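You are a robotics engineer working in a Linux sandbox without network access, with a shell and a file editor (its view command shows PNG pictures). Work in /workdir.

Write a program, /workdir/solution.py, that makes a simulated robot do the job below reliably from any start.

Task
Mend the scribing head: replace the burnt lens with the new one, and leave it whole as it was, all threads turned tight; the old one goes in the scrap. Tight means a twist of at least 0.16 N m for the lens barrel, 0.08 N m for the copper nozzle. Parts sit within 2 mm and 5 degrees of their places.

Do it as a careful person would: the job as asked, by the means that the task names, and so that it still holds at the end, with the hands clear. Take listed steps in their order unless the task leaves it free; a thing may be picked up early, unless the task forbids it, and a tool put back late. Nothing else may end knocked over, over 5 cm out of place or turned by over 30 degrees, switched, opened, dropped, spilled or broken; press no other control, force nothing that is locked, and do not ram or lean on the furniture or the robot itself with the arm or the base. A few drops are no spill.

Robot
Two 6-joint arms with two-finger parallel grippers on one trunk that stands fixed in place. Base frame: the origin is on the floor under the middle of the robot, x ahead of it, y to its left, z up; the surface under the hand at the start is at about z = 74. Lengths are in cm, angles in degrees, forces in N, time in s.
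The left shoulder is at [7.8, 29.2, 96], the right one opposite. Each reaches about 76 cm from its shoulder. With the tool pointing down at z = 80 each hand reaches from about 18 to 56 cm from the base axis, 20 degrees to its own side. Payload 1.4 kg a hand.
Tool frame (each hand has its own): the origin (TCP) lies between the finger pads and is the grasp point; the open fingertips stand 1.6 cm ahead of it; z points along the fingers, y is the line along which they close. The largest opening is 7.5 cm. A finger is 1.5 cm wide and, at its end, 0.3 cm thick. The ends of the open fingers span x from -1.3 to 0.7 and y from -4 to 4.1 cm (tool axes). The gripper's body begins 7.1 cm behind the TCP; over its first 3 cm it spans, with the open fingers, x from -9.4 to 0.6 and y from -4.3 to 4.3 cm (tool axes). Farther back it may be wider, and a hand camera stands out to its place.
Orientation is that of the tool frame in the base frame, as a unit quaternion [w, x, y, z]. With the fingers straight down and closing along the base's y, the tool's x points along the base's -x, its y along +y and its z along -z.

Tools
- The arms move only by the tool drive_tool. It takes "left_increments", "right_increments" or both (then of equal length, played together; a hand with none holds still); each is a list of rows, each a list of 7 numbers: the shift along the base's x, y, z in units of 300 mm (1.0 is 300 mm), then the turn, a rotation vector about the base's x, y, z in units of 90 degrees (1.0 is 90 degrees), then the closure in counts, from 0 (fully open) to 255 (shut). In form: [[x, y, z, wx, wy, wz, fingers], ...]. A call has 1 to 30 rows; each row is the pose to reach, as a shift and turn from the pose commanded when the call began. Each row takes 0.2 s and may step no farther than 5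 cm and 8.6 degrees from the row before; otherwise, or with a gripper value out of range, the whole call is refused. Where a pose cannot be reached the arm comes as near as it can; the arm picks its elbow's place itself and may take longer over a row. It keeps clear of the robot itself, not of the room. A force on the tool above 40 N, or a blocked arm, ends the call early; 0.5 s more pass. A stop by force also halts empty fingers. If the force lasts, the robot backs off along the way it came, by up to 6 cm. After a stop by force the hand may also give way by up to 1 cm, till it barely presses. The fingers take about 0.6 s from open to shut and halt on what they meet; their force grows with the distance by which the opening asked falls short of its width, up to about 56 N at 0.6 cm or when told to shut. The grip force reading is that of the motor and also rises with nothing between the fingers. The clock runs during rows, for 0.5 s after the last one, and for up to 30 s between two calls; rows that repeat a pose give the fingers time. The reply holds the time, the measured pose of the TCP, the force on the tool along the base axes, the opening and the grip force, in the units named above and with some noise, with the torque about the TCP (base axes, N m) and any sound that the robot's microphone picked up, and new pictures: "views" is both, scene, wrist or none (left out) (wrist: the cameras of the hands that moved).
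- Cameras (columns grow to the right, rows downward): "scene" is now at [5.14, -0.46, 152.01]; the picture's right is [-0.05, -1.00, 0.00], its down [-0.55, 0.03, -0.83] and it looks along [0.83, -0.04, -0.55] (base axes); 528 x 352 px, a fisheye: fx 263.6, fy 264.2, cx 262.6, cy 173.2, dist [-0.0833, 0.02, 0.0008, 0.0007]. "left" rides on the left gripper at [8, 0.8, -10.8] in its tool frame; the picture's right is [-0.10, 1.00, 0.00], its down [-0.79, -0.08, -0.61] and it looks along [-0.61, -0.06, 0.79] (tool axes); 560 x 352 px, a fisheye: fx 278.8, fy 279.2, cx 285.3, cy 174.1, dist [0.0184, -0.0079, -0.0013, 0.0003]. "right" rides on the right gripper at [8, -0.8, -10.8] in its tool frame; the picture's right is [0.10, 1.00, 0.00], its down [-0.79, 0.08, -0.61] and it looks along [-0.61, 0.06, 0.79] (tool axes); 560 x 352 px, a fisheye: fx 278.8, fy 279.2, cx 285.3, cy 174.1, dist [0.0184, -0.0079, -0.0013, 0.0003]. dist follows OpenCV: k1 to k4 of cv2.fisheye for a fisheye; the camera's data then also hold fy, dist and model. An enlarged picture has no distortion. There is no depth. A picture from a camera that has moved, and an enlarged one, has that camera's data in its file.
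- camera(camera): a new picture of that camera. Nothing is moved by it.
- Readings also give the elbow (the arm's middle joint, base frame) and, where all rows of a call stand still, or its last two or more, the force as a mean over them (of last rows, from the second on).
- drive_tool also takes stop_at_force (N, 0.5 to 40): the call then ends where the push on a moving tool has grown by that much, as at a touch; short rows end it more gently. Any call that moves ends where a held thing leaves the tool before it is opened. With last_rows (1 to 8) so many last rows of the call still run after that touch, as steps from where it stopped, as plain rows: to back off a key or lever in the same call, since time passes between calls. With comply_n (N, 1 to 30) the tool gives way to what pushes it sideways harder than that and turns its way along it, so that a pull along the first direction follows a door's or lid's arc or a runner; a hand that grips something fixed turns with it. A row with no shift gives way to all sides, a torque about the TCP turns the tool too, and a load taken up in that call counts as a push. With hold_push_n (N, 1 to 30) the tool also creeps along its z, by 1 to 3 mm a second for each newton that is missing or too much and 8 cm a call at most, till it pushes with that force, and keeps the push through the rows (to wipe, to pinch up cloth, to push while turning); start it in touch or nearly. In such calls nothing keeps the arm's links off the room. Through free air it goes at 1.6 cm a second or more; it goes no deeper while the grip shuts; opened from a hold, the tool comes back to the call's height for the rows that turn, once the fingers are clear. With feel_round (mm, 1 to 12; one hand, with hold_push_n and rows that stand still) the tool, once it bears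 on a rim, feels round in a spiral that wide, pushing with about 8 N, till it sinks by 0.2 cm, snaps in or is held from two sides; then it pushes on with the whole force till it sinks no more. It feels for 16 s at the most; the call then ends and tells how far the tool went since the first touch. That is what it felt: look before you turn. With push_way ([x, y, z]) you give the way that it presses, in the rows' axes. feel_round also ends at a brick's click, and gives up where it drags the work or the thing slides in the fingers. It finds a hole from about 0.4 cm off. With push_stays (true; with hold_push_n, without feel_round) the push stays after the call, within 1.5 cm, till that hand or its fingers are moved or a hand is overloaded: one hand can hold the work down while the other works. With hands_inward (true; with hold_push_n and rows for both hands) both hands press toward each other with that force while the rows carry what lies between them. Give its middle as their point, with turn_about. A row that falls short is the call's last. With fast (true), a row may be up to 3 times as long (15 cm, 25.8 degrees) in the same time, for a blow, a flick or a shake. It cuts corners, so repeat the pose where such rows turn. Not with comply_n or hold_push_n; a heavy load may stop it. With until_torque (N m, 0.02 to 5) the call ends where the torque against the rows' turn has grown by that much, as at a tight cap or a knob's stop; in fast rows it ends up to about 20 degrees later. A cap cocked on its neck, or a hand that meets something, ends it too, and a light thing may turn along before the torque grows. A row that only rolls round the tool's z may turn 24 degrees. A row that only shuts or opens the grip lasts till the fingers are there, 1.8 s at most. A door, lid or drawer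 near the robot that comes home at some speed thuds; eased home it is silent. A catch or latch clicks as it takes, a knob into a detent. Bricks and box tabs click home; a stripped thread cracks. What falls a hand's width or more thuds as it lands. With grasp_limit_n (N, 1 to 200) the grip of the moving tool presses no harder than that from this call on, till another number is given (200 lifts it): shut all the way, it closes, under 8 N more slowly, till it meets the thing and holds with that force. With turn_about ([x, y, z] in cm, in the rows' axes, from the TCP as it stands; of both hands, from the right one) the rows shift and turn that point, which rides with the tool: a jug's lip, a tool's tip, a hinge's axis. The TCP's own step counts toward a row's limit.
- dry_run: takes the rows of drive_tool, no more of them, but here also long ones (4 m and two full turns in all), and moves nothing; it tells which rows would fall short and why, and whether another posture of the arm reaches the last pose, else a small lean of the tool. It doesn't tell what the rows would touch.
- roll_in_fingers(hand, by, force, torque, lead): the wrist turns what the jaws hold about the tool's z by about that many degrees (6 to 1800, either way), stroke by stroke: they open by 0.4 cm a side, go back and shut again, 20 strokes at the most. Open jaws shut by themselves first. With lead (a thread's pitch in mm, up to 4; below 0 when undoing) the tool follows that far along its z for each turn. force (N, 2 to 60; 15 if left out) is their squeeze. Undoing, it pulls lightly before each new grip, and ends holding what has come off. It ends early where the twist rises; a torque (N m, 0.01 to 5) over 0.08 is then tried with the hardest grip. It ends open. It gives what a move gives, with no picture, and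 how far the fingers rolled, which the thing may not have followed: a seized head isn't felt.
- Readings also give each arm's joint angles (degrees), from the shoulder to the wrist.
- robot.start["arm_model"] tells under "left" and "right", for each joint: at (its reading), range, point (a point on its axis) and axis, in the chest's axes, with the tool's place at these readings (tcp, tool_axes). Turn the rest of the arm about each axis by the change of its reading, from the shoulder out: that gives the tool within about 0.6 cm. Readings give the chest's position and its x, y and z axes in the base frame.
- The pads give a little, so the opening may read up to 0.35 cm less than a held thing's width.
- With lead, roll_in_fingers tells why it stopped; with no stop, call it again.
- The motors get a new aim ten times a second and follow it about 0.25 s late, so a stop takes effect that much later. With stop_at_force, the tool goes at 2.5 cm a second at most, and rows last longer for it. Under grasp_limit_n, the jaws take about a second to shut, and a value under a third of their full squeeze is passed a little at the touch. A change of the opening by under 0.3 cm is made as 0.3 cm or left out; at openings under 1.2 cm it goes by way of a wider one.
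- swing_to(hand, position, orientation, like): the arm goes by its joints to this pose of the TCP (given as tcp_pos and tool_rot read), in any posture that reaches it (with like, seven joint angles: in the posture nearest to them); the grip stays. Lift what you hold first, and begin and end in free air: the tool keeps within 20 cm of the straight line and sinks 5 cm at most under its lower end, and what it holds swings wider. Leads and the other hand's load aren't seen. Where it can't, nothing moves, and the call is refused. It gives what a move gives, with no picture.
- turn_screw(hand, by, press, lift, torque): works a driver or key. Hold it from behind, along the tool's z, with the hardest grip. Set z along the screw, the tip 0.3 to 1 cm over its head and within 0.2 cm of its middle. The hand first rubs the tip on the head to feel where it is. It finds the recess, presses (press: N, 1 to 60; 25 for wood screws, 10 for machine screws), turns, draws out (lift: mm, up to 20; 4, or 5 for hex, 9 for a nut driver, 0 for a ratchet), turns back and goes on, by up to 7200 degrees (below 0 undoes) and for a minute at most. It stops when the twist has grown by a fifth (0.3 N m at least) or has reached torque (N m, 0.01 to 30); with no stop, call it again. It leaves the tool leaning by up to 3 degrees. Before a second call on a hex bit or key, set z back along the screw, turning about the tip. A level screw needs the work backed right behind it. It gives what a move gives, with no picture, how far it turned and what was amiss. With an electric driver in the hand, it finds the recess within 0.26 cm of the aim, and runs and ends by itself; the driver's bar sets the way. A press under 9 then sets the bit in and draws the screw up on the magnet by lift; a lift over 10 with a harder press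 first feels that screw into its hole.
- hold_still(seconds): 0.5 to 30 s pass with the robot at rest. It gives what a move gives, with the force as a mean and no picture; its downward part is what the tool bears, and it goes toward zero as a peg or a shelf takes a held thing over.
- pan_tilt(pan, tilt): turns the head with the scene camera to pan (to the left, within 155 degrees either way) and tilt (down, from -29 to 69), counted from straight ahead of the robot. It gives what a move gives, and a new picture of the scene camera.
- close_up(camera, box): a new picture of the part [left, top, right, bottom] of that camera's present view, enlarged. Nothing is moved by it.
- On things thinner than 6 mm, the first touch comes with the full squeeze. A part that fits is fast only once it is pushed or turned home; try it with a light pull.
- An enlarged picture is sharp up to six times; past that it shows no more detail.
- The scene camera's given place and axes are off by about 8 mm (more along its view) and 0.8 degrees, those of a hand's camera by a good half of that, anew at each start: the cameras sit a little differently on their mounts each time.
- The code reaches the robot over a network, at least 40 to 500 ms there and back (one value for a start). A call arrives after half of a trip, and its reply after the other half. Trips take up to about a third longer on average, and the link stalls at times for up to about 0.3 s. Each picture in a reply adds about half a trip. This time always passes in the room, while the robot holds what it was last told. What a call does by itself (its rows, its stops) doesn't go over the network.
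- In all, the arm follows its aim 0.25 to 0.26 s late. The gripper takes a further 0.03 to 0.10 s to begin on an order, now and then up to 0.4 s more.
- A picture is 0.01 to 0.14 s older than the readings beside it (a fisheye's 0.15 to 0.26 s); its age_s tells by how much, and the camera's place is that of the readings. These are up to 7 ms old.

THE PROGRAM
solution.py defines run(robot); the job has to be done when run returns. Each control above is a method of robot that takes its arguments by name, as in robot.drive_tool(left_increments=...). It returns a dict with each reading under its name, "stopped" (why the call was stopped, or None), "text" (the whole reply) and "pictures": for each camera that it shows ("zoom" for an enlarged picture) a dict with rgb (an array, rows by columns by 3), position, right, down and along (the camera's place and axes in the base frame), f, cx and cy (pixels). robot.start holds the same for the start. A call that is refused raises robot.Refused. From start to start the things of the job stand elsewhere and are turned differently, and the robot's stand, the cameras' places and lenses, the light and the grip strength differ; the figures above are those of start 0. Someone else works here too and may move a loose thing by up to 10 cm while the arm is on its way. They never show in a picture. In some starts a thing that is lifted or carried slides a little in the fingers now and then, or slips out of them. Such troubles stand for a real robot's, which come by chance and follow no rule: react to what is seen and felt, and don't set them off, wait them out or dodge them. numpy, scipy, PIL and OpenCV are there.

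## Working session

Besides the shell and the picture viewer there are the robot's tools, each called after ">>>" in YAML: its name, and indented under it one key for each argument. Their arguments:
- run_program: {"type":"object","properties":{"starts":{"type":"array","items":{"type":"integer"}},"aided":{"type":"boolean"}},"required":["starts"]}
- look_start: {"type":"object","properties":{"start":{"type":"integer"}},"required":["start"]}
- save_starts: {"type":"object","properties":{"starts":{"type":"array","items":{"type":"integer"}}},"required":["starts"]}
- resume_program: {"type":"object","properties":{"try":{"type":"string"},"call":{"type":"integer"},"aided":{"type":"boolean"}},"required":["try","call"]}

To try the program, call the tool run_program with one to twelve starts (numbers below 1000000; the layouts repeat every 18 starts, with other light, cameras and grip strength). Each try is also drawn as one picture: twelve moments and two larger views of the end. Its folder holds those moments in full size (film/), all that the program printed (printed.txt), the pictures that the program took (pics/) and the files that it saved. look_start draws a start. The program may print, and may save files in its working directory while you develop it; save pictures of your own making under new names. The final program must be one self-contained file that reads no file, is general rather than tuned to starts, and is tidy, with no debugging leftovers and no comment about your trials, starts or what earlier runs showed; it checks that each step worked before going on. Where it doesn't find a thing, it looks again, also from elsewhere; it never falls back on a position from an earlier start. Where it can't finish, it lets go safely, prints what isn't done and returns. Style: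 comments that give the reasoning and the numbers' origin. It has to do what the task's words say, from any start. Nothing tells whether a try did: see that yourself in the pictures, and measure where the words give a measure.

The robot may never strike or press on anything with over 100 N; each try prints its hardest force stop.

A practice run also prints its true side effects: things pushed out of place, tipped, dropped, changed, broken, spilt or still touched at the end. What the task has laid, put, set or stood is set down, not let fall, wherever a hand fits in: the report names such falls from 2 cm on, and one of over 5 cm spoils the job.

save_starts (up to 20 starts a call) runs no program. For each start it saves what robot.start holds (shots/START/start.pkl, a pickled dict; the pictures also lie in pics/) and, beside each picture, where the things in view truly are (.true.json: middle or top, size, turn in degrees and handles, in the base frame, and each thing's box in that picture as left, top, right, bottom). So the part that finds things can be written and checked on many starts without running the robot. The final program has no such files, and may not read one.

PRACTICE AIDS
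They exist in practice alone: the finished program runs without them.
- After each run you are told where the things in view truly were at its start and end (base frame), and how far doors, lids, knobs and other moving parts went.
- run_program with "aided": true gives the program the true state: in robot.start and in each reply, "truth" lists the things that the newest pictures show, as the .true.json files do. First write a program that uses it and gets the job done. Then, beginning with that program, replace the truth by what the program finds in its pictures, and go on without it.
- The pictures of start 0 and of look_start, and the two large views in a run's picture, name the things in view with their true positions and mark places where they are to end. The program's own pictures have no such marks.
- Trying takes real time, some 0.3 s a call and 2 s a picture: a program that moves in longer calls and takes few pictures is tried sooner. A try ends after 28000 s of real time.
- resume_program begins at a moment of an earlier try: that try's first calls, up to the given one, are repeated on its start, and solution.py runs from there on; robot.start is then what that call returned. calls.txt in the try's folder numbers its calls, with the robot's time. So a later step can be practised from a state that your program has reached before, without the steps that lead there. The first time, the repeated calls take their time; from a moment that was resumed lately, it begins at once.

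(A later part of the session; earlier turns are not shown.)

```bash
cd /workdir; cat src/e_bench.py src/i_wrench.py; cat dev/mock.py dev/trace.py dev/res.py dev/mkr.sh dev/mk.sh dev/r1.py dev/r2.py
```

```text
# ---------------------------------------------------------------- the bench

class Bench:
    """What the scene camera shows of the bench itself: where it is bare, and where the leaflet stands."""

    CELL, CORNER, SHAPE = 0.5, np.array([10.0, -65.0]), (160, 260)      # a map of all that the arms reach
    LEAFLET = np.array([14.5, 21.0, 28.7])      # a tilted A3 sheet: how far it leans back, half its width, its height

    def __init__(self, view, head):
        self.shift = np.zeros(2)        # from the scene camera's idea of a place to the arm's
        cells = np.moveaxis(np.indices(self.SHAPE), 0, -1) * self.CELL + self.CORNER
        uv = view.pix(np.c_[cells.reshape(-1, 2), np.full(cells[..., 0].size, BENCH)]).reshape(cells.shape)
        top = cv2.remap(cv2.GaussianBlur(view.image, (0, 0), 0.6), np.float32(uv), None, cv2.INTER_LINEAR)
        around = np.abs(np.linalg.norm(cells - head.T[:2, 3], axis=-1) - 8) < 2
        top = top / np.median(top[around], axis=0)
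        light = top.mean(-1)
        tint = np.ptp(cv2.GaussianBlur(top / light[..., None], (0, 0), 1.5), axis=-1)
        self.leaflet = self.find_leaflet(top[..., 0], (tint < 0.08) & (light > 0.65) & (light < 1.2), head)
        # Bare bench has the tint of the grey round the head and no edges. The floor is much alike, but it
        # is not joined to what lies beside or behind the head.
        even = (tint < 0.04) & (np.hypot(*np.gradient(light)) < 0.04) & (np.abs(light - 1) < 0.3)
        regions, _ = ndimage.label(ndimage.binary_opening(even, iterations=3))
        behind = (cells - head.T[:2, 3]) @ (head.T[:2, 3] if self.leaflet is None else self.leaflet[:2, 0]) > 0
        bare = np.isin(regions, regions[around & behind]) & (regions > 0)
        self.room = ndimage.distance_transform_edt(bare) * self.CELL

    def occupy(self, xy):
        """Something has turned up here."""
        cells = np.moveaxis(np.indices(self.SHAPE), 0, -1) * self.CELL + self.CORNER
        self.room = np.minimum(self.room, np.linalg.norm(cells + self.shift - xy, axis=-1) - 5)

    def at(self, image, xy):
        cells = (np.asarray(xy)[..., :2] - self.shift - self.CORNER) / self.CELL
        return ndimage.map_coordinates(np.float32(image), np.moveaxis(cells, -1, 0), order=1)

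    def find_leaflet(self, light, grey, head):
        """Its foot is a long straight step from grey bench to cream paper, somewhere behind the head.
        The pose's x points behind it."""
        best, best_score = None, 0.15
        grid = np.moveaxis(np.mgrid[3:40:self.CELL, -55:55], 0, -1)
        for yaw in range(-76, 77, 2):
            turn = rot(UP * yaw)[:2, :2]
            points = head.T[:2, 3] + grid @ turn.T
            step = self.at(light, points + 0.5 * turn[:, 0]) - self.at(light, points - 0.5 * turn[:, 0])
            step = np.clip(step, 0, 0.6) * (0.3 + 0.7 * self.at(grey, points - 2 * turn[:, 0]))
            score = ndimage.uniform_filter1d(step, int(2 * self.LEAFLET[1]), axis=1, mode="constant")
            if score.max() > best_score:
                best, best_score = standing(points.reshape(-1, 2)[score.argmax()], yaw), score.max()
        return best

    def in_leaflet(self, points):
        return apply(inv(self.leaflet), points - [*self.shift, 0])

    def printed(self, eye, point):
        """Whether the line of sight to this point runs into the leaflet: what seems to be there is a drawing."""
        if self.leaflet is None:
            return False
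        return bool((self.leaflet_gap(np.linspace(eye, point, 200)) < 0.01).any())

    def leaflet_gap(self, points):
        """About how far these points are from the leaflet and the space under it."""
        if self.leaflet is None:
            return np.full(len(points), np.inf)
        (x, y, z), (back, half, height) = self.in_leaflet(points).T, self.LEAFLET
        return np.max([(z * back - x * height) / np.hypot(back, height), np.abs(y) - half - 2, z - height], axis=0)


# ---------------------------------------------------------------- threads

class Wrench:
    """The fingers round a thread of the head, turning it in strokes: `sense` is 1 to undo it, -1 to do it up.
    The head stands loose, so the hand presses it down: each newton lets it withstand 0.05 N m more."""

    def __init__(self, handler, thread, sense):
        self.handler, self.thread, self.sense = handler, thread, sense
        self.arm, self.head = handler.arm, handler.head
        self.ends = None        # the headings at which a stroke begins and ends
        self.middle = None      # one between them, at which the hand can back off
        self.stiffness = None   # N per cm, of the arm when it presses down here
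        self.hold, self.heading = handler.reach_for(self.head, thread.height, thread.width, self.choose)

    def choose(self):
        """The hold that allows the longest stroke, and the heading at which to come down."""
        head, height = self.head, self.thread.height
        planner, best = self.handler.planner(self.thread.width + 1.6, but=[head]), None
        for lean in (15, 24, 32, 6):
            hold = holding(height, lean)
            headings, costs = planner.costs(head.T, hold)
            labels, count = ndimage.label(costs < 3)
            hovers = planner.costs(head.T, hold, self.handler.standoff(head, height))[1] < 3
            for label in range(1, count + 1):
                run, starts = headings[labels == label][::self.sense], headings[(labels == label) & hovers][::self.sense]
                if len(starts) and (best is None or len(run) > best[0] + 3):
                    best, self.ends, self.middle = (len(run), hold, starts[0]), run[[0, -1]], starts[len(starts) // 2]
        if best is None:
            raise Trouble("the head is out of reach")
        return best[1:]

    @property
    def room(self):
        """Degrees left in this stroke."""
        return self.sense * (self.ends[1] - self.heading)

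    def turn(self, heading, press=0.0, step=15, **options):
        """Turn the hand about the head's axis, pressing with so many newtons."""
        axis, start = lifted(self.head.T, -press / (self.stiffness or 20)), self.heading
        headings = np.linspace(start, heading, int(np.ceil(abs(heading - start) / step)) + 1)
        stopped = self.arm.follow([held_at(axis, self.hold, each) for each in headings], fast=step > 8, **options)
        self.heading = self.ends.mean() + wrap(heading_of(self.arm.T) - self.ends.mean()) if stopped else heading
        return stopped

    def stroke(self, angle, press, step=15, **options):
        """Turn the thread on by this angle, or as far as the stroke goes."""
        start = self.heading
        self.turn(np.clip(start + self.sense * angle, *sorted(self.ends)), press, step, **options)
        self.thread.undone += self.heading - start

    def grip(self):
        if not self.arm.squeeze(56, self.thread.width):
            raise Trouble(f"the fingers did not shut on the {self.thread.name}")
        if self.stiffness is None:
            self.turn(self.heading, 12, rest=2)
            self.stiffness = np.clip(20 * self.arm.force[2] / 12, 10, 30)

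    def release(self, heading):
        """Open, turn to this heading and centre the fingers anew. What the head has turned along, the thread has not."""
        head = self.head
        self.arm.open_to(self.thread.width + 1.6)
        self.turn(heading, step=20)
        view, yaw = self.handler.look(head), yaw_of(head.T)
        if not (self.handler.fit(view, head, 0.8, yaws=range(-15, 16, 5)) or self.handler.fit(view, head, 1.5, yaws=range(-90, 90, 5))):
            raise Trouble("the head can't be seen between the fingers")
        dragged = wrap(yaw_of(head.T) - yaw, 180)
        head.dragged += dragged
        self.thread.undone -= dragged
        self.arm.settle(held_at(head.T, self.hold, heading), 0.13)

    def twist(self):
        """Turn on in steps till the wrist twice reads the thread's torque; whether it does within this stroke."""
        torque, press = self.thread.torque, self.thread.press
        self.turn(self.heading, press, rest=2)
        start = self.heading
        while self.room > 1:
            # The wrist winds up by 0.15 N m a degree, and a thread draws tight over some 15 degrees.
            loose = self.arm.moment[2] < 0.4 * torque and abs(self.heading - start) > 4
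            self.stroke(7 if loose else torque / 0.3, press, 8)
            if self.arm.moment[2] > torque:
                self.turn(self.heading, press, rest=0)
                if self.arm.moment[2] > torque:
                    return True
        return False

    def leave(self):
        self.handler.let_go(self.head, self.thread.height, self.thread.width)


from tools import *
import time, os
CACHE='/workdir/dev/bench.pkl'
class MockRobot:
    class Refused(Exception): pass
    def __init__(s,start): s.start=start; s.rows=0; s.calls=0
def mock_send(arm,rows,**o):
    arm.robot.rows+=len(rows); arm.robot.calls+=1
    stopped=None
    arm.read=arm.command=rows[-1]; arm.angles=arm.solve([rows[-1]])[0][0]
    arm.opening=arm.load.width if arm.load else OPEN*(1-arm.closure/255); arm.moment=np.array([0,0,1.0]); arm.force=np.array([0,0,9.0]); return stopped
def mock_squeeze(arm,force,width): arm.closure=int(255*(1-width/OPEN)); arm.opening=width; return True
Arm.send=mock_send; Arm.squeeze=mock_squeeze; Arm.find_fingers=lambda s:True; Arm.learn=lambda s,v,f,st:f.T
Arm.glance=lambda s:None
import tools
tools.refine=lambda v,o,T,*a,**k:Fit(T,1.0)
Head.guess=lambda s,v,T,*a:T
class NoView:
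    def covered(s,x): return s
    def coloured(s,x): return 0
    def values(s,*x): return np.zeros(1)
class MJob(Job):
    def look(s,*t,**k):
        s.robot.looks=getattr(s.robot,'looks',0)+1
        if s.arm.load: s.arm.load.T=s.arm.T@s.arm.load.hold
        return NoView()
    def fit(s,view,thing,*a,**k): return True
    def scene_views(s): return iter([])
    def scan(s,views,things,near=None):
        for t in things: t.T=s.true[t.name]; s.things.append(t)
        return True
    def check_head(s,v): return True
    def came_along(s,o,part): s.look(); return False
    def off_seat(s,part): s.look(); return np.zeros(3)
    def travel(s,goal):
        a=s.arm; t0=time.time(); p=s.planner(a.opening,load=a.load); r=p.route(goal,2.0 if a.load else 3.0)
        s.trace.append(f"{(a.load.name[:3] if a.load else '')}({goal[0,3]:.0f},{goal[1,3]:.0f},{goal[2,3]:.0f} h{wrap(heading_of(goal)-a.bearing(goal[:3,3])):.0f} l{np.degrees(np.arcsin(goal[2,0])):.0f} n{len(r)}"+(f" {time.time()-t0:.1f}s" if time.time()-t0>1 else '')+")")
        a.follow(r)
def setup(lay,move=None):
    L=survey_log(lay); t=all_truth(L); r=MockRobot(L[0][2])
    r.pan_tilt=lambda **k:[x for n,_,x in L if n=='pan_tilt'][0]
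    j=MJob(r); r.job=j; j.trace=[]
    j.true={k:standing(t[n]['centre'],t[n]['yaw']) for k,n in (('head','scribing head'),('new lens','lens'),('scrap tray','scrap tray'))}
    return j
if __name__=='__main__':
    import traceback
    for lay in map(int,sys.argv[2:]):
        j=setup(lay); t0=time.time()
        try: j.work(); res='ok'
        except Trouble as e: res='TROUBLE '+str(e)+' '+' < '.join(f.name for f in traceback.extract_tb(e.__traceback__)[::-1])
        print(lay,j.arm.side,res,f'{time.time()-t0:.0f}s rows {j.robot.rows} calls {j.robot.calls} looks {j.robot.looks}',' '.join(j.trace) if sys.argv[1]=='v' or res!='ok' else '',flush=True)
# ---- development tracing
import functools, traceback, sys
DBG=open('dbg.txt','w',buffering=1); DEPTH=[0]; SPY=[None]
def say(*a): print(f'{len(LOG)-1:4d}'+' '*(1+DEPTH[0]),*a,file=DBG)
def _nm(a): return ' '.join(x.name for x in a if hasattr(x,'name'))
def _wrap(cls,name,after=None,quiet=False):
    f=getattr(cls,name)
    def g(self,*a,**k):
        if not quiet: say(name,_nm(a),'t',SPY[0].last.get('clock')); DEPTH[0]+=1
        try: r=f(self,*a,**k)
        except Trouble as e:
            if not quiet: say('!!',e)
            raise
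        finally:
            if not quiet: DEPTH[0]-=1
        if after: after(self,r,*a,**k)
        return r
    setattr(cls,name,g)
def _truth(job,*a,**k):
    say('  TRUE','; '.join(f"{n} {t['centre']} y{t['yaw']:.0f} t{t['tilt']}" for n,t in SPY[0].truth.items() if 'centre' in t and any(w in n for w in('head','lens','ring','window')) and 'coaster' not in n))
_refine=refine; LASTFIT=[None]
def refine(*a,**k):
    LASTFIT[0]=_refine(*a,**k); return LASTFIT[0]
_fit=Workplace.fit; FITS=[]
def fit(self,view,thing,reach,*a,**k):
    T0=thing.T; r=_fit(self,view,thing,reach,*a,**k); f=LASTFIT[0]
    v=self.shaded(view,thing)
    say('fit',thing.name,f'{f.share:.2f}','d',gap(f.T,T0),'at',f.T[:3,3],*(('genuine',thing.genuine(v,f.T)) if isinstance(thing,Pile) else ()))
    FITS.append((len(LOG)-1,thing.name,f.share,v.T,thing.visible(v,f.T),f.T,T0,v.covers,(list(thing.rings),bool(getattr(thing,'barrel',0))),getattr(thing,'rim',0)))
    return r
Workplace.fit=fit
def _sent(arm,r,rows,**k):
    if r or 'short' in arm.reply['text'] or 'sound' in arm.reply['text'] or 'heard' in arm.reply['text']: say('TEXT',[l for l in arm.reply['text'].split('\n') if l and not l.startswith(('left_','right_','chest','head pan','clock','left joints','right joints'))])
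_wrap(Arm,'send',_sent,True)
def _followed(arm,r,poses,**k):
    if norm(gap(arm.read,arm.command)[:3])>0.3 or abs(arm.force[2])>3.5 or abs(arm.moment[2])>0.12 or k.get('rest',1)>1 or r: say('lag',gap(arm.read,arm.command),'F',arm.force,'M',arm.moment[2],'hd',round(heading_of(arm.T),1),'z',arm.T[2,3].round(2))
_wrap(Arm,'follow',_followed,True)
_wrap(Arm,'squeeze',lambda arm,r,*a:say('squeeze',a,r,arm.opening),True)
_wrap(Arm,'find_fingers',lambda arm,r:say('fingers',r,arm.mount_error),True)
_wrap(Arm,'learn',lambda arm,r,v,f,s:say('learn',f'{f.share:.2f}',s,'pred',gap(r,f.T),'at',r[:3,3],'trust',arm.trust),True)
_wrap(Planner,'route',lambda p,r,goal,step:say('route',len(r),'to',goal[:3,3],'hd',round(heading_of(goal)),'lean',round(angle_between(goal[:3,2],-UP)),'clear',p.clearance(r).min().round(1)),True)
_wrap(Wrench,'release',lambda w,r,h:say('release: undone',round(w.thread.undone),'dragged',round(w.head.dragged),'k',w.stiffness),True)
_wrap(Wrench,'twist',lambda w,r:say('twist',r,'undone',round(w.thread.undone)),True)
_wrap(Job,'came_along',lambda j,r,o,p:say('along',r),True)
_wrap(Job,'off_seat',lambda j,r,p:say('off',r),True)
_wrap(Job,'check_head',lambda j,r,v:say('check',r,[x[:3] for x in j.head.rings],bool(j.head.barrel),'askew',j.head.askew),True)
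_wrap(Workplace,'scan',lambda j,r,v,things,*a:say('scan',r,[(t.name,len(t.rings),t.T[:3,3].round(1).tolist()) for t in things if t in j.things]),True)
for _n in 'survey calibrate seek pick set_down put_on unscrew tighten inspect find_missing leave'.split():
    if hasattr(Job,_n): _wrap(Job,_n,None if _n in('seek','calibrate','pick') else _truth)
def traced(robot,main,**k):
    robot=SPY[0]=Spy(robot,**k)
    try: main(robot)
    except Exception: 
        print('FAILED',traceback.format_exc().strip().split('\n')[-1][-150:]); say(' < '.join(f'{f.name}:{f.lineno}' for f in traceback.extract_tb(sys.exc_info()[2])[::-1] if f.name!='g'),sys.exc_info()[1])
    finally: save(); pickle.dump(FITS,open('fits.pkl','wb'))
# resume after a drop: the survey and calibration are replayed from the old log (development only)
def resumed(robot):
    import re
    old=pickle.load(open(f'/workdir/runs/{RUN}/log.pkl','rb'))
    end=int(re.search(r'(\d+)  unscrew',open(f'/workdir/runs/{RUN}/dbg.txt').read()).group(1))
    spy=SPY[0]=Spy(robot); spy.start=old[0][2]; LOG[0]=old[0]; spy._old=old[:end+1]
    job=Job(spy); job.survey(); job.calibrate(job.head); assert len(LOG)==end+1,(len(LOG),end)
    for _,_,r in old[:UPTO+1]:
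        for t in r.get('truth',[]) or []: spy.truth[t['name']]=t
    r=spy.hold_still(seconds=0.5)
    for a in job.arms: a.take(r); a.command=a.read; a.closure=int(255*(1-a.opening/OPEN))
    job.head.rings,job.head.barrel=[[BURNT,*ABOVE_LENS],[],[NEW],[NEW,*ABOVE_LENS]][STATE],None
    job.head.thread.undone=THREAD; job.things=[job.head,job.tray]; job.unsure=True; job.mishap=job.arm.T[:3,3]
    return spy,job
#!/bin/bash
# usage: mkr.sh RUN UPTO STATE script
cd /workdir; (echo "RUN='$1'; UPTO=$2; STATE=$3"; cat dev/res.py dev/$4.py) > /tmp/r.py; dev/mk.sh dev/trace.py /tmp/r.py
#!/bin/bash
# usage: mk.sh experiment.py
cd /workdir; cat src/[a-y]_*.py dev/dbg.py "$@" > solution.py; python3 -c "import ast;ast.parse(open('/workdir/solution.py').read())"
def run(robot):
    traced(robot,lambda robot:Job(robot).work())
# drops parts on purpose, to practise recovery
def run(robot):
    rng=np.random.default_rng(int(abs(robot.start['left_joint angles'][0]*1000+robot.start['left_contact_force'][0]*10))+SEED)
    done=set(); first=FIRST[rng.integers(len(FIRST))]; order=[]
    _travel=Workplace.travel
    def travel(self,goal):
        arm=self.arm; key=arm.load and (arm.load.name,len(self.head.rings),NEW in self.head.rings)
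        if key and key not in order: order.append(key)
        if not key or key in done or order.index(key)<first or len(done)>=MAXDROP: return _travel(self,goal)
        done.add(key); spy=SPY[0]; real=spy._r
        class R:
            def __getattr__(s,n): return getattr(real,n)
            def drive_tool(s,**k):
                spy._r=real; nm=arm.side+'_increments'; rows=[list(r) for r in k[nm]]; n=int(rng.integers(0,len(rows)-1))
                rows=(rows+rows[-1:]*6)[:n+3]; w=int(255*(1-(arm.load.width+0.45)/OPEN))
                for r in rows[n:]: r[6]=w
                rows+=[rows[-1][:6]+[w]]*2+[rows[-1][:6]+[255]]*4
                k[nm]=rows[:30]; r=real.drive_tool(**k); r['stopped']='the held thing left the tool'
                print('DROP',len(LOG),key[0],'row',n,'of',len(k[nm]),'from',(arm.command[2,3]+30*rows[n][2]-arm.T[2,3]+(arm.T@arm.load.hold)[2,3]-BENCH).round(1))
                return r
        spy._r=R(); before=arm.load
        try: return _travel(self,goal)
        except Trouble:
            spy.truth.clear(); spy.close_up(camera='scene',box=[150,60,380,220]); arm.glance()
            print('   ','; '.join(f"{n[:8]} z{t['centre'][2]} t{t['tilt']}" for n,t in spy.truth.items() if 'centre' in t and any(w in n for w in('lens','ring','window')) and 'coaster' not in n)); raise
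    Workplace.travel=travel
    _find=Job.find_missing
    def find(self):
        try: _find(self)
        except Trouble as e: raise RuntimeError(str(e))
    Job.find_missing=find
    traced(robot,lambda robot:Job(robot).work())
```

```bash
cd /workdir; cat src/d_arm.py src/a_geometry.py
```

```text
# ---------------------------------------------------------------- the arms

JOINTS = [0, 1, 3, 4, 5, 6]     # of the seven angles in the readings, the third never moves
OPEN, TIP = 7.5, 1.6            # widest opening, and the fingertips ahead of the TCP


# A finger's silhouette in its camera: up the pad's far edge, over the tip and down the finger's back.
# Tool frame, with y counted from the pad's face; triangulated from pictures at several openings.
FINGER = np.array([(-5.03, 0.23, -3.41), (-1.81, -0.01, 0.12), (-0.49, -0.02, 1.56), (0.5, -0.02, 1.6),
                   (0.55, 0.26, 1.7), (0.66, 0.73, -1.2), (0.77, 2.23, -4.97)])


def finger_solids(opening):
    """The two fingers, and the slide that they run on, in the tool frame."""
    tip = np.vstack([FINGER[1:6], [(-2.9, 0.05, -1.2), (0.66, 0, -1.2)]])
    root = np.array([*tip[-3:], (0.8, 2.9, -6.7), (0.8, 0.3, -6.7), (-7.5, 0.3, -6.7)])
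    fingers = [(shape + [0, opening / 2, 0]) * [1, side, 1] for side in (1, -1) for shape in (tip, root)]
    return [*fingers, cuboid(pose([-4.3, 0, 0]), 5.1, 6.0, -9.0, -6.5)]


def finger_outline(view, T, opening):
    edges = []
    for side in (1, -1):
        corners = (FINGER + [0, opening / 2, 0]) * [1, side, 1]
        outward = [(0, -side, 0)] * 3 + [(1, 0, 1)] + [(0, side, 0)] * 2
        for start, end, out, count in zip(corners, corners[1:], outward, (10, 8, 8, 5, 14, 16)):
            points = start + np.linspace(0.15, 0.85, count)[:, None] * (end - start)
            edges.append(edge("dark", points, unit(end - start), out))
    return unhidden(view, placed(T, edges), [])


class Arm:
    """One arm. Its readings are off by degrees, so it carries a model of that error, which every sight of
    the head improves. All poses that go in and out are true ones by that model."""

    # Doubt about each joint's reading: a fixed offset, a drift over 60 degrees of travel, and the sag
    # under the arm's weight (degrees per N m); then about the camera's turn on its mount.
    DOUBT = np.r_[0.7, 2.0, 2.5, 2.5, 2.0, 3.5, [0.4] * 6, 0.01, 0.15, 0.3, 1.0, 1.0, 0.01, [0.45] * 3]

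    def __init__(self, robot, side):
        self.robot, self.side = robot, side
        start = robot.start
        model, chest = start["arm_model"][side], pose(start["chest position"], np.array(start["chest axes"]).T)
        self.zero = np.array(model["at"])[JOINTS]
        self.limits = np.array(model["range"])[JOINTS]
        self.points = apply(chest, np.array(model["point"])[JOINTS])
        self.axes = unit(np.array(model["axis"])[JOINTS] @ chest[:3, :3].T)
        self.tool = chest @ pose(model["tcp"], Rotation.from_matrix(np.array(model["tool_axes"]).T).as_matrix())
        self.shoulder = self.points[0]
        self.errors = np.zeros(len(self.DOUBT))
        self.sightings = []
        self.take(start)
        self.command = self.read
        self.closure = 0
        self.load = None
        self.mount = inv(self.read) @ View(start["pictures"][side]).given    # the camera as the robot places it
        self.mount_error = np.zeros(3)

    # -- kinematics

    def chain(self, angles):
        """For rows of joint angles: the tool's poses, and each joint's point and axis."""
        angles = np.atleast_2d(angles)
        R, t = np.tile(np.eye(3), (len(angles), 1, 1)), np.zeros((len(angles), 3))
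        points, axes = [], []
        for point, axis, angle in zip(self.points, self.axes, (angles - self.zero).T):
            points.append(R @ point + t)
            axes.append(R @ axis)
            R = R @ rot(angle[:, None] * axis)
            t = points[-1] - R @ point
        T = np.tile(np.eye(4), (len(angles), 1, 1))
        T[:, :3, :3], T[:, :3, 3] = R, t
        return T @ self.tool, np.stack(points, 1), np.stack(axes, 1)

    def misreading(self, angles, errors):
        """True minus read joint angles."""
        T, points, axes = self.chain(angles)
        # Rough link masses (kg) suffice: the sag per N m is fitted.
        links = [(1.4, points[:, 1:3].mean(1)), (1.0, points[:, 2:4].mean(1)), (0.45, points[:, 3:5].mean(1)),
                 (0.4, points[:, 5]), (0.7, (T @ [-4, 0, -8, 1])[:, :3])]
        weight = np.stack([sum(mass * 0.098 * (np.cross(UP, centre - points[:, j]) * axes[:, j]).sum(1)
                               for mass, centre in links[max(0, j - 1):]) for j in range(6)], 1)
        usual = np.array([0, 30, 90, 60, 90, 0]), np.array([0, 8, 5, 0, 0, 0])     # a working posture, its torques
        return errors[:6] + errors[6:12] * (angles - usual[0]) / 60 + errors[12:18] * (weight - usual[1])

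    def correction(self, angles, errors):
        """What takes a read pose to the true one."""
        angles = np.atleast_2d(angles)
        return self.chain(angles + self.misreading(angles, errors))[0] @ np.linalg.inv(self.chain(angles)[0])

    def solve(self, poses):
        """The joint readings at which the tool truly has these poses, and their room to the joints' ends."""
        poses = np.array(poses).reshape(-1, 4, 4)
        way = poses[:, :3, 3] - 16 * poses[:, :3, 2] - 4 * poses[:, :3, 0] - self.shoulder      # to the wrist
        bearing = np.degrees(np.arctan2(way[:, 1], way[:, 0]))
        angles = np.tile([0.0, 30, 80, 60, 90, 0], (len(poses), 1))
        heading = np.degrees(np.arctan2(-poses[:, 0, 1], poses[:, 1, 1]))
        angles[:, [0, 5]] = np.c_[bearing, wrap(bearing - heading)] * self.axes[0, 2]       # the arms mirror each other
        for _ in range(14):
            T, points, axes = self.chain(angles)
            # A radian of turn counts as much as 20 cm of way.
            turn = np.radians(rotvec(poses[:, :3, :3] @ T[:, :3, :3].transpose(0, 2, 1)))
            miss = np.c_[poses[:, :3, 3] - T[:, :3, 3], 20 * turn]
            J = np.concatenate([np.cross(axes, T[:, None, :3, 3] - points), 20 * axes], 2)
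            step = np.degrees(np.linalg.solve(J @ J.transpose(0, 2, 1) + 0.5 * np.eye(6), J @ miss[..., None])[..., 0])
            angles = angles + step * np.minimum(1, 25 / np.maximum(np.abs(step).max(1, keepdims=True), 1e-9))
        angles = angles - self.misreading(angles - self.misreading(angles, self.errors), self.errors)
        # The elbow is kept 12 degrees short of straight, where the arm would lose a direction.
        ends = self.limits + np.outer([0, 0, 1, 0, 0, 0], [22, 0])
        room = np.minimum(angles - ends[:, 0], ends[:, 1] - angles).min(1)
        return angles, np.where(np.linalg.norm(miss, axis=1) < 0.02, room, -90)

    # -- readings

    def take(self, reply):
        side = self.side
        w, x, y, z = reply[side + "_tool_rot"]
        self.read = pose(reply[side + "_tcp_pos"], Rotation.from_quat([x, y, z, w]).as_matrix())
        self.angles = np.array(reply[side + "_joint angles"])[JOINTS]
        self.opening = reply[side + "_opening"]
        self.force = np.array(reply.get(side + "_mean force", reply[side + "_contact_force"]))
        self.moment = np.array(reply[side + "_moment"])
        self.reply = reply

    @property
    def T(self):
        return self.correction(self.angles, self.errors)[0] @ self.read

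    @property
    def aim(self):
        """Where the hand is told to be."""
        return self.correction(self.angles, self.errors)[0] @ self.command

    @property
    def lag(self):
        return gap(self.read, self.command)

    def bearing(self, point):
        return float(np.degrees(np.arctan2(*(np.asarray(point)[:2] - self.shoulder[:2])[::-1])))

    def distance(self, point):
        return norm(np.asarray(point)[:2] - self.shoulder[:2])

    # -- moving

    def send(self, rows, **options):
        """Command these poses, as the robot reads them. Returns why it stopped early, if it did."""
        for first in range(0, len(rows), 30):
            chunk = rows[first:first + 30]
            increments = [[*map(float, gap(T, self.command) / [30, 30, 30, 90, 90, 90]), self.closure] for T in chunk]
            self.take(self.robot.drive_tool(**{self.side + "_increments": increments}, views="none", **options))
            stopped = self.reply["stopped"]
            # After a stop the robot commands the place where the hand has got to.
            self.command = self.read if stopped else chunk[-1]
            load = self.load
            if load and self.opening < load.width - 0.8:
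                self.load = None
                raise Slip(f"the {load.name} slipped out of the fingers")
            if load and "left the tool" in (stopped or ""):
                raise Slip(f"some of the {load.name} slipped out of the fingers")
            if stopped:
                return stopped
        return None

    def follow(self, poses, rest=1, **options):
        """Go through these poses and stay `rest` rows at the last."""
        angles, room = self.solve(poses)
        if room.min() < 0:
            raise Trouble(f"a pose is out of the {self.side} arm's reach")
        poses = list(self.chain(angles)[0])
        limits = (14.0, 25.0) if options.get("fast") else (4.8, 8.5)
        rows = [T for A, B in zip([self.command] + poses, poses) for T in line(A, B, *limits)]
        return self.send(rows + rows[-1:] * rest, **options)

    def move(self, goal, step=1.0, **options):
        return self.follow(line(self.aim, goal, step), **options)

    def settle(self, goal, tolerance):
        """Move, and make up for what the hand falls short. The servos make up for about half by themselves."""
        for attempt in range(3):
            miss = gap(goal, self.T)
            if norm(miss[:3]) < tolerance:
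                break
            self.move(nudge(self.aim, 0.6 * miss) if attempt else goal)

    def open_to(self, width):
        self.load = None
        closure = int(round(255 * (1 - width / OPEN)))
        if closure != self.closure:
            self.closure = closure
            self.send([self.command] * 3)

    def squeeze(self, force, width):
        """Shut the fingers. Whether they have met something this wide; the pads give up to 0.35 cm."""
        self.closure = 255
        for _ in range(2):      # the gripper is sometimes late
            self.send([self.command] * 4, grasp_limit_n=force)
            if self.opening < width + 0.15:
                break
        return width - 0.45 < self.opening < width + 0.15

    # -- seeing

    def locate(self, view):
        """Put a view of this hand's camera where the camera truly is."""
        view.mount = pose(self.mount_error) @ inv(self.read) @ view.given
        view.T = self.T @ pose(R=rot(self.errors[18:])) @ view.mount
        view.covers = [apply(self.T, solid) for solid in finger_solids(self.opening)]
        return view

    def find_fingers(self):
        """The camera sits up to 1.3 cm from its given place. The fingers in its picture tell where."""
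        def outline(view, T):
            return finger_outline(view, T, self.opening)

        view = self.look(apply(self.T, np.vstack([(FINGER[1:6] + [0, self.opening / 2, 0]) * [1, s, 1] for s in (1, -1)])), 35)
        depths = [pose(unit(self.T[:3, 3] - view.eye) * d) @ self.T for d in np.arange(-1.5, 1.6, 0.3)]
        fit = refine(view, outline, search(view, outline, depths, 1.2), [1, 1, 1, 0.3, 0.3, 0.3], 0.25, self.T)
        if fit.share > 0.6:
            self.mount_error -= apply(inv(self.T), fit.T[:3, 3])
        return fit.share > 0.6

    def learn(self, view, fit, stand):
        """Take in a sight of the head, which stands level on the bench, and fit the error model anew. Sights
        with the same `stand` show it at the same place. Returns the head's pose."""
        _, points, axes = self.chain(self.angles)
        # Play in the joints, about 0.12 degrees each, is what the model can't follow.
        play = np.c_[np.radians(np.cross(axes[0], fit.T[:3, 3] - points[0])), axes[0]]
        doubt = fit.doubt + 0.12 ** 2 * play.T @ play + np.diag(np.square([0.01] * 3 + [0.1] * 3))
        self.sightings.append((self.angles, self.read, view.mount @ inv(view.T) @ fit.T,
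                               np.linalg.cholesky(np.linalg.inv(doubt)).T, stand))
        angles, read, seen, weights, stands = map(np.array, zip(*self.sightings))

        def misses(errors, trust):
            heads = self.correction(angles, errors) @ read @ pose(R=rot(errors[18:])) @ seen
            result = np.zeros((len(heads), 6))
            for each in np.unique(stands):
                rows = np.flatnonzero(stands == each)
                level = standing(heads[rows[-1], :2, 3], yaw_of(heads[rows[-1]]))
                miss = np.c_[heads[rows, :3, 3] - level[:3, 3], rotvec(heads[rows, :3, :3] @ level[:3, :3].T)]
                W = weights[rows] * trust[rows, None, None]
                miss, free = (W @ miss[..., None]).ravel(), W[:, :, [0, 1, 5]].reshape(-1, 3)
                result[rows] = (miss - free @ np.linalg.lstsq(free, miss, rcond=None)[0]).reshape(-1, 6)
            return result.ravel()

        trust = np.ones(len(angles))
        for _ in range(3):
            miss = misses(self.errors, trust)
            J = np.stack([(misses(self.errors + 0.01 * step, trust) - miss) / 0.01 for step in np.diag(self.DOUBT)], 1)
            step = np.linalg.solve(J.T @ J + np.eye(len(self.DOUBT)), -J.T @ miss - self.errors / self.DOUBT)
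            self.errors = self.errors + step * self.DOUBT
            # A sight that disagrees with the rest, as of a head that was tipped or pushed, loses its say.
            trust = 1 / np.sqrt(1 + np.square((miss + J @ step).reshape(-1, 6) / trust[:, None]).sum(1) / 16)
        self.trust = trust
        before = view.T
        self.locate(view)
        return view.T @ inv(before) @ fit.T

    def look(self, points, border=8):
        """An enlarged picture that holds these points."""
        wide = View(self.robot.start["pictures"][self.side])
        wide.T = self.T @ pose(self.mount_error) @ self.mount
        return self.locate(enlarge(self.robot, self.side, wide, points, border))

    def glance(self):
        return self.locate(View(self.robot.camera(camera=self.side)["pictures"][self.side]))


def enlarge(robot, camera, wide, points, border):
    uv = np.clip(wide.pix(points), 0, wide.size)
    # A box under a sixth of the picture's width shows no more detail.
    half = np.clip(np.ptp(uv, axis=0).max() / 2 + border, wide.size[0] / 12, wide.size[1] / 2)
    middle = np.clip((uv.min(0) + uv.max(0)) / 2, half, wide.size - half)
    box = [int(v) for v in (*(middle - half), *(middle + half))]
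    return View(robot.close_up(camera=camera, box=box)["pictures"]["zoom"])


import contextlib
import copy
import itertools

import cv2
import numpy as np
from scipy import ndimage
from scipy.spatial.transform import Rotation

UP = np.array([0.0, 0.0, 1.0])
BENCH = 74.0                # height of the bench top, from the task


class Trouble(Exception):
    """A step that could not be done, with the reason in words."""


class Slip(Trouble):
    """A part has left the fingers, and may have come to lie in any way."""


# ---------------------------------------------------------------- geometry
# Lengths are in cm and angles in degrees; a pose is a 4 x 4 matrix.

def unit(v):
    v = np.asarray(v, float)
    return v / np.maximum(np.linalg.norm(v, axis=-1, keepdims=True), 1e-12)


def norm(v):
    return float(np.linalg.norm(v))


def rot(v):
    return Rotation.from_rotvec(np.array(v, float), degrees=True).as_matrix()


def rotvec(R):
    return Rotation.from_matrix(R).as_rotvec(degrees=True)


def pose(p=(0, 0, 0), R=np.eye(3)):
    T = np.eye(4)
    T[:3, :3], T[:3, 3] = R, p
    return T


def inv(T):
    return pose(-T[:3, :3].T @ T[:3, 3], T[:3, :3].T)


def apply(T, P):
    return np.asarray(P, float) @ T[:3, :3].T + T[:3, 3]


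def nudge(T, d):
    """T shifted by d[:3] and turned about its own origin by the rotation vector d[3:]."""
    return pose(T[:3, 3] + d[:3], rot(d[3:]) @ T[:3, :3])


def gap(A, B):
    """The nudge that takes B to A."""
    return np.r_[A[:3, 3] - B[:3, 3], rotvec(A[:3, :3] @ B[:3, :3].T)]


def lifted(T, height):
    return pose(UP * height) @ T


def spin(angle, z=0.0):
    """A turn about a part's own axis, and a step along it."""
    return pose(UP * z, rot(UP * angle))


def standing(xy, yaw=0.0, z=BENCH):
    return pose([xy[0], xy[1], z], rot(UP * yaw))


def yaw_of(T):
    return float(np.degrees(np.arctan2(T[1, 0], T[0, 0])))


def angle_between(a, b):
    return float(np.degrees(np.arccos(np.clip(unit(a) @ unit(b), -1, 1))))


def tilt_of(T):
    return angle_between(T[:3, 2], UP)


def apart(A, B):
    """How much two poses of a round part differ, with 8 degrees between the axes counted as a centimetre."""
    return max(norm((A - B)[:3, 3]), angle_between(A[:3, 2], B[:3, 2]) / 8)


def wrap(angle, period=360.0):
    return (angle + period / 2) % period - period / 2


def tool_pose(point, heading, lean=0.0):
    """Fingers down at `point`, the camera looking along `heading`, the tips swung forward by `lean`."""
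    return pose(point, rot(UP * heading) @ rot([0, 180 - lean, 0]))


def heading_of(T):
    return float(np.degrees(np.arctan2(-T[0, 1], T[1, 1])))


def holding(height, lean, back=0.0):
    """A hold, that is an upright part's pose in the tool frame: the pads, 1 cm ahead of the TCP, lie
    `height` above its underside and `back` short of its axis."""
    return inv(backed(tool_pose([-back, 0, height], 0, lean), 1.0))


def held_at(place, hold, heading):
    """The tool's pose that has a part at `place`, turned about the part's axis to come nearest to this heading."""
    wanted, closing = rot(UP * heading)[:, 1] @ place[:3, :3], hold[1, :3]     # the tool's y, in the part's frame
    return place @ spin(np.degrees(np.arctan2(wanted[1], wanted[0]) - np.arctan2(closing[1], closing[0]))) @ inv(hold)


def backed(T, distance):
    return T @ pose([0, 0, -distance])


def line(A, B, step=1.0, turn=8.0):
    """Poses on the straight way from A to B, without A."""
    d = gap(B, A)
    n = int(max(1, np.ceil(norm(d[:3]) / step), np.ceil(norm(d[3:]) / turn)))
    return [nudge(A, d * i / n) for i in range(1, n + 1)]
```

```bash
cd /workdir; cat src/b_view.py dev/dbg.py; cd dev; OMP_NUM_THREADS=1 python3 mock.py v 9 2>&1 | cut -c1-1500
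```

```text
# ---------------------------------------------------------------- pictures

# Mixes of red, green and blue in which a material stands out from what lies beside it.
SHADES = {
    "dark": (-1 / 3, -1 / 3, -1 / 3), "light": (1 / 3, 1 / 3, 1 / 3), "white": (0, 0.3, 0.7),
    "copper": (1, -0.3, -0.7), "brass": (0.3, 0.7, -1), "red": (1, -0.5, -0.5), "blue": (-1, 0, 1),
}
# The hues of the coloured materials, in degrees. Brass has 40, but 21 where it mirrors the red tray.
HUES = {"red": (-15, 9), "copper": (10, 31), "brass": (18, 62), "blue": (-160, -120)}


class View:
    """A picture with its camera. Colours are divided by the bench's grey, which takes out light and cast."""

    def __init__(self, picture):
        self.rgb = picture["rgb"]
        self.size = np.array(self.rgb.shape[1::-1])
        axes = np.array([picture["right"], picture["down"], picture["along"]]).T
        self.given = pose(picture["position"], Rotation.from_matrix(axes).as_matrix())
        self.T = self.given
        self.focal = np.array([picture["f"], picture.get("fy", picture["f"])])
        self.centre = np.array([picture["cx"], picture["cy"]])
        self.fisheye = np.r_[np.array(picture["dist"])[::-1], 1.0] if picture.get("model") == "fisheye" else None
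        pixels = self.rgb[::4, ::4].reshape(-1, 3).astype(np.float32)
        level = pixels.mean(1)
        grey = (np.ptp(pixels, axis=1) < 0.25 * pixels.max(1)) & (level > 0.5 * np.percentile(level, 90))
        self.image = self.rgb / np.median(pixels[grey] if grey.any() else pixels + 1, axis=0)
        self.covers = []        # convex sets of points that hide what lies behind them
        self._shades = {}

    @property
    def eye(self):
        return self.T[:3, 3]

    def pix(self, P):
        c = apply(inv(self.T), np.atleast_2d(P))
        if self.fisheye is None:
            return c[:, :2] / np.maximum(c[:, 2:], 0.1) * self.focal + self.centre
        r = np.maximum(np.hypot(c[:, 0], c[:, 1]), 1e-9)
        a = np.arctan2(r, c[:, 2])
        return c[:, :2] * (a * np.polyval(self.fisheye, a * a) / r)[:, None] * self.focal + self.centre

    def rays(self, uv):
        m = (np.atleast_2d(uv) - self.centre) / self.focal
        if self.fisheye is not None:
            a = r = np.maximum(np.hypot(m[:, 0], m[:, 1]), 1e-9)
            for _ in range(8):
                a = r / np.polyval(self.fisheye, a * a)
            m = m * (np.tan(np.minimum(a, 1.5)) / r)[:, None]
        return unit(np.c_[m, np.ones(len(m))]) @ self.T[:3, :3].T

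    def onto(self, uv, z):
        """Where the rays of these pixels meet the level z."""
        rays = self.rays(uv)
        return self.eye + rays * ((z - self.eye[2]) / np.minimum(rays[:, 2:], -0.02))

    def scale(self, point):
        """Pixels to the centimetre at this point."""
        across = unit(np.cross(self.T[:3, 1], point - self.eye))
        return 10 * norm(np.diff(self.pix([point, point + 0.1 * across]), axis=0))

    def inside(self, uv, border=3):
        return ((uv > border) & (uv < self.size - 1 - border)).all(-1)

    def shade(self, name, blur=0.8):
        if (name, blur) not in self._shades:
            self._shades[name, blur] = cv2.GaussianBlur(self.image @ np.float32(SHADES[name]), (0, 0), blur)
        return self._shades[name, blur]

    def coloured(self, name):
        """1 at the pixels that have this material's colour, else 0."""
        if name not in self._shades:
            hue, saturation, value = cv2.split(cv2.cvtColor(cv2.GaussianBlur(self.image, (0, 0), 0.8), cv2.COLOR_RGB2HSV))
            if name == "white":     # in shadow it is no lighter than the bench, but always 0.08 to 0.11 warmer
                mask = (hue < 75) & (saturation > 0.045) & (saturation < 0.25) & (value > 0.85)
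            else:
                mask = (wrap(hue) > HUES[name][0]) & (wrap(hue) < HUES[name][1]) & (saturation > 0.35) & (value > 0.25)
            self._shades[name] = np.float32(mask)
        return self._shades[name]

    def values(self, image, points):
        """The values of an image of this view at those points that show."""
        uv = self.pix(points)
        return sample(image, uv[self.inside(uv) & ~self.behind(uv, self.covers)])

    def covered(self, solids):
        """The same view with more covers."""
        view = copy.copy(self)
        view.covers = self.covers + [solid for solid in solids if apply(inv(self.T), solid)[:, 2].min() > 1]
        return view

    def behind(self, uv, solids, border=3.0):
        """Which pixels fall on the outline of one of these convex sets of points, or near it."""
        hidden = np.zeros(len(uv), bool)
        for solid in solids:
            corners = cv2.convexHull(self.pix(solid).astype(np.float32))[:, 0].astype(float)
            sides = unit(np.roll(corners, -1, 0) - corners)
            normals = np.c_[sides[:, 1], -sides[:, 0]]
            normals *= np.sign(((corners - corners.mean(0)) * normals).sum(1))[:, None]
            hidden |= (uv @ normals.T - (corners * normals).sum(1)).max(1) < border
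        return hidden


def sample(image, uv):
    return ndimage.map_coordinates(image, [uv[..., 1], uv[..., 0]], order=1, mode="nearest")


# ---------------------------------------------------------------- fitting outlines to pictures
# An outline is a table with a row for each point on a part's visible edges: the point, the edge's
# direction, the way out of the material, and the index of the shade that falls off there.

def edge(shade, points, along, out):
    along, out = np.broadcast_to(along, points.shape), np.broadcast_to(out, points.shape)
    return np.c_[points, along, out, np.full(len(points), list(SHADES).index(shade))]


def arc(shade, radius, z, count, middle=0.0, half=np.pi, centre=(0, 0), side=1):
    a = middle + half * (2 * (np.arange(count) + 0.5) / max(count, 1) - 1)
    out = np.c_[np.cos(a), np.sin(a), np.zeros(count)]
    return edge(shade, out * radius + [*centre, z], np.cross(UP, out), side * out)


def bevel(shade, eye, start, end, out, radius, count):
    """The silhouette of a rounded edge whose axis runs from start to end."""
    points = start + np.linspace(0.06, 0.94, count)[:, None] * (end - start)
    along = unit(end - start)
    normal = unit(np.cross(along, points - eye))
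    normal *= np.sign(normal @ out)[:, None]
    return edge(shade, points + radius * normal, along, normal)


def placed(T, edges):
    edges = np.vstack(edges)
    return np.c_[apply(T, edges[:, :3]), edges[:, 3:6] @ T[:3, :3].T, edges[:, 6:9] @ T[:3, :3].T, edges[:, 9]]


def unhidden(view, edges, solids):
    uv = view.pix(edges[:, :3])
    return edges[view.inside(uv) & ~view.behind(uv, solids)]


def in_picture(view, edges):
    """The pixels of an outline, and its outward normals there."""
    uv = view.pix(edges[:, :3])
    along = unit(view.pix(edges[:, :3] + 0.01 * edges[:, 3:6]) - uv)
    normal = np.c_[along[:, 1], -along[:, 0]]
    out = view.pix(edges[:, :3] + 0.01 * edges[:, 6:9]) - uv
    return uv, normal * np.sign((out * normal).sum(1))[:, None]


def find_edges(view, edges, reach):
    """How far along each normal, within `reach` pixels, the shade falls most steeply, and whether it does."""
    uv, normal = in_picture(view, edges)
    steps = np.arange(-np.ceil(reach) - 1.5, np.ceil(reach) + 1.6, 0.5)
    profile = np.zeros((len(uv), len(steps)))
    for index, shade in enumerate(SHADES):
        rows = edges[:, 9] == index
        if rows.any():
            profile[rows] = sample(view.shade(shade), uv[rows, None] + steps[:, None] * normal[rows, None])
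    fall, steps = profile[:, :-2] - profile[:, 2:], steps[1:-1]
    peak = (fall[:, 1:-1] >= fall[:, :-2]) & (fall[:, 1:-1] >= fall[:, 2:])
    # Near edges are favoured, and beyond a clear step more contrast counts for nothing.
    merit = np.minimum(fall[:, 1:-1], 0.12) * peak * np.exp(-0.5 * (steps[1:-1] / reach) ** 2)
    k, rows = merit.argmax(1) + 1, np.arange(len(uv))
    before, at, after = fall[rows, k - 1], fall[rows, k], fall[rows, k + 1]
    offset = steps[k] + 0.25 * np.clip((before - after) / np.minimum(before + after - 2 * at, -1e-6), -1, 1)
    return uv, normal, offset, merit.max(1) > 0.02      # 2 % of the bench's grey is above the grain


class Fit:
    """A part's pose in a view; `share` of its outline's `count` points was found there, `doubt` is the pose's covariance."""

    def __init__(self, T, share=0.0, count=0, doubt=None):
        self.T, self.share, self.doubt = T, share, doubt
        self.score = count * (2 * share - 1)        # points found less points missed


def refine(view, outline, T, slack, reach, prior=None):
    """Pull outline(view, T) on to the picture's edges. `slack` is how far the pose may well lie from
    `prior` (shift and turn, in the base's axes), `reach` how far off the outline may be at first (cm)."""
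    prior = T if prior is None else prior
    stiffness = np.diag(1 / np.square(slack))
    reach = max(3.0, reach * view.scale(T[:3, 3]))
    for reach in [*np.geomspace(reach, 3.0, 5), 2.5, 2.5]:
        edges = outline(view, T)
        if len(edges) < 12:
            return Fit(T)
        uv, normal, offset, found = find_edges(view, edges, reach)
        pull = np.stack([((view.pix(edges[:, :3] + 0.01 * e) - uv) * normal).sum(1) / 0.01 for e in np.eye(3)], 1)
        J = np.c_[pull, np.radians(np.cross(edges[:, :3] - T[:3, 3], pull))]
        step, strayed = np.zeros(6), gap(T, prior)
        for width in np.geomspace(reach, max(1.5, reach / 2.5), 4):
            # Neighbouring points err alike, so each counts as good to a quarter of the width only.
            miss = offset - J @ step
            weight = found / (1 + (2 * miss / width) ** 2) ** 2 / (width / 2) ** 2
            information = J.T @ (J * weight[:, None]) + stiffness
            step = np.linalg.solve(information, J.T @ (weight * offset) - stiffness @ strayed)
        T = nudge(T, step)
    return Fit(T, float(np.mean(found & (np.abs(offset - J @ step) < 1.5))), len(edges), np.linalg.inv(information))


def search(view, outline, guesses, reach):
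    """Slide each guess's outline over the picture by up to `reach` cm; the pose that suits the edges best."""
    best, best_score, slopes = guesses[0], -np.inf, {}
    for T in guesses:
        edges = outline(view, T)
        if len(edges) < 12:
            continue
        edges = edges[::max(1, len(edges) // 80)]
        middle = edges[:, :3].mean(0)
        uv, normal = in_picture(view, edges)
        span = reach * view.scale(middle)
        stride = int(np.clip(span / 22, 2, 5))
        count = int(span // stride)
        shifts = stride * np.mgrid[-count:count + 1, -count:count + 1].reshape(2, -1).T
        score = np.zeros(len(shifts))
        for index in np.unique(edges[:, 9]).astype(int):
            if (index, stride) not in slopes:
                slopes[index, stride] = np.gradient(view.shade(list(SHADES)[index], 0.7 * stride))
            down, right = slopes[index, stride]
            rows = edges[:, 9] == index
            at = np.clip(np.round(uv[rows]).astype(int)[:, None] + shifts, 0, view.size - 1)
            gx, gy = right[at[..., 1], at[..., 0]], down[at[..., 1], at[..., 0]]
            fall = -(gx * normal[rows, :1] + gy * normal[rows, 1:])
            # Edges that run another way count for little; a step of 20 % of the grey is a full one.
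            score += np.clip(2 * fall - np.hypot(gx, gy), 0, 0.11 / stride).sum(0) * stride / len(edges)
        if score.max() > best_score:
            ray = view.rays(view.pix(middle) + shifts[score.argmax()])[0]
            best_score, best = score.max(), pose(view.eye + ray * norm(middle - view.eye) - middle) @ T
    return best


# ---- development only
import pickle, time
np.set_printoptions(suppress=True, linewidth=200, precision=2)
LOG=[]
class Spy:
    def __init__(s, robot, run=None, upto=0):
        import glob
        s._old=pickle.load(open(glob.glob(f'/workdir/runs/{run:03d}_*/log.pkl')[0],'rb'))[:upto+1] if run else []
        s._r=robot; s.start=s._old[0][2] if run else robot.start; s.Refused=robot.Refused; s.last=s.start; s.truth={}
        s._note('start',{},s.start)
    def _note(s,n,k,r):
        LOG.append((n,k,r)); s.last=r
        for t in r.get('truth',[]) or []: s.truth[t['name']]=t
    def __getattr__(s,n):
        f=getattr(s._r,n)
        def call(**k):
            if len(LOG)<len(s._old):
                assert s._old[len(LOG)][0]==n,(len(LOG),n,s._old[len(LOG)][0])
                r=s._old[len(LOG)][2]
            else: r=f(**k)
            s._note(n,k,r); return r
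        return call
def save(): pickle.dump(LOG,open('log.pkl','wb'))
def show(arm,tag=''):
    r=arm.reply
    extra=[l for l in r['text'].split('\n') if l and not l.startswith(('left','right','chest','head pan','clock'))]
    print(f"[{len(LOG)-1}] {tag} t {r['clock']} T {arm.T[:3,3]} hd {heading_of(arm.T):.1f} lag {gap(arm.read,arm.command)} F {arm.force} M {arm.moment} open {arm.opening} g {r[arm.side+'_grip_force']} stop {r['stopped']} {extra or ''}")
def tr(robot,*names):
    for k,t in robot.truth.items():
        if any(n in k for n in names) and 'centre' in t: print('     TRUE',k,t['centre'],t['size'],'yaw',t['yaw'],'tilt',t['tilt'],t['foot_top_z'])
Trouble: the new lens is out of reach.
Trouble: the new lens is out of reach.
Trouble: the new lens is out of reach.
Trouble: the new lens is out of reach.
Trouble: the new lens is out of reach.
Trouble: the new lens is out of reach.
Trouble: the new lens is out of reach.
Trouble: the new lens is out of reach.
Trouble: the new lens is out of reach.
Trouble: the new lens is out of reach.
Trouble: the new lens is out of reach.
Trouble: the new lens is out of reach.
Not finished: the new lens is not in the head; the head is not whole; the threads are not tight; the burnt lens has not been seen in the scrap.
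9 right ok 27s rows 554 calls 99 looks 33 (42,-13,92 h0 l-15 n11) (49,-17,92 h72 l-15 n8) (43,-5,92 h-72 l-15 n17) (43,-13,92 h0 l-0 n10) (47,-7,92 h-83 l-15 n12) (47,-11,93 h0 l-15 n1) bar(57,-20,81 h0 l-15 n13) (47,-10,89 h0 l-15 n5) bur(27,14,79 h0 l-15 n20) (42,-13,92 h0 l-15 n10) (42,-13,92 h0 l-15 n1) (42,-13,92 h0 l-15 n1) (42,-13,92 h0 l-15 n1) (42,-13,92 h0 l-15 n1) (42,-13,92 h0 l-15 n1) (42,-13,92 h0 l-15 n1) (42,-13,92 h0 l-15 n1) (42,-13,92 h0 l-15 n1) (42,-13,92 h0 l-15 n1) (42,-13,92 h0 l-15 n1) (29,-38,101 h0 l-0 n11)
```

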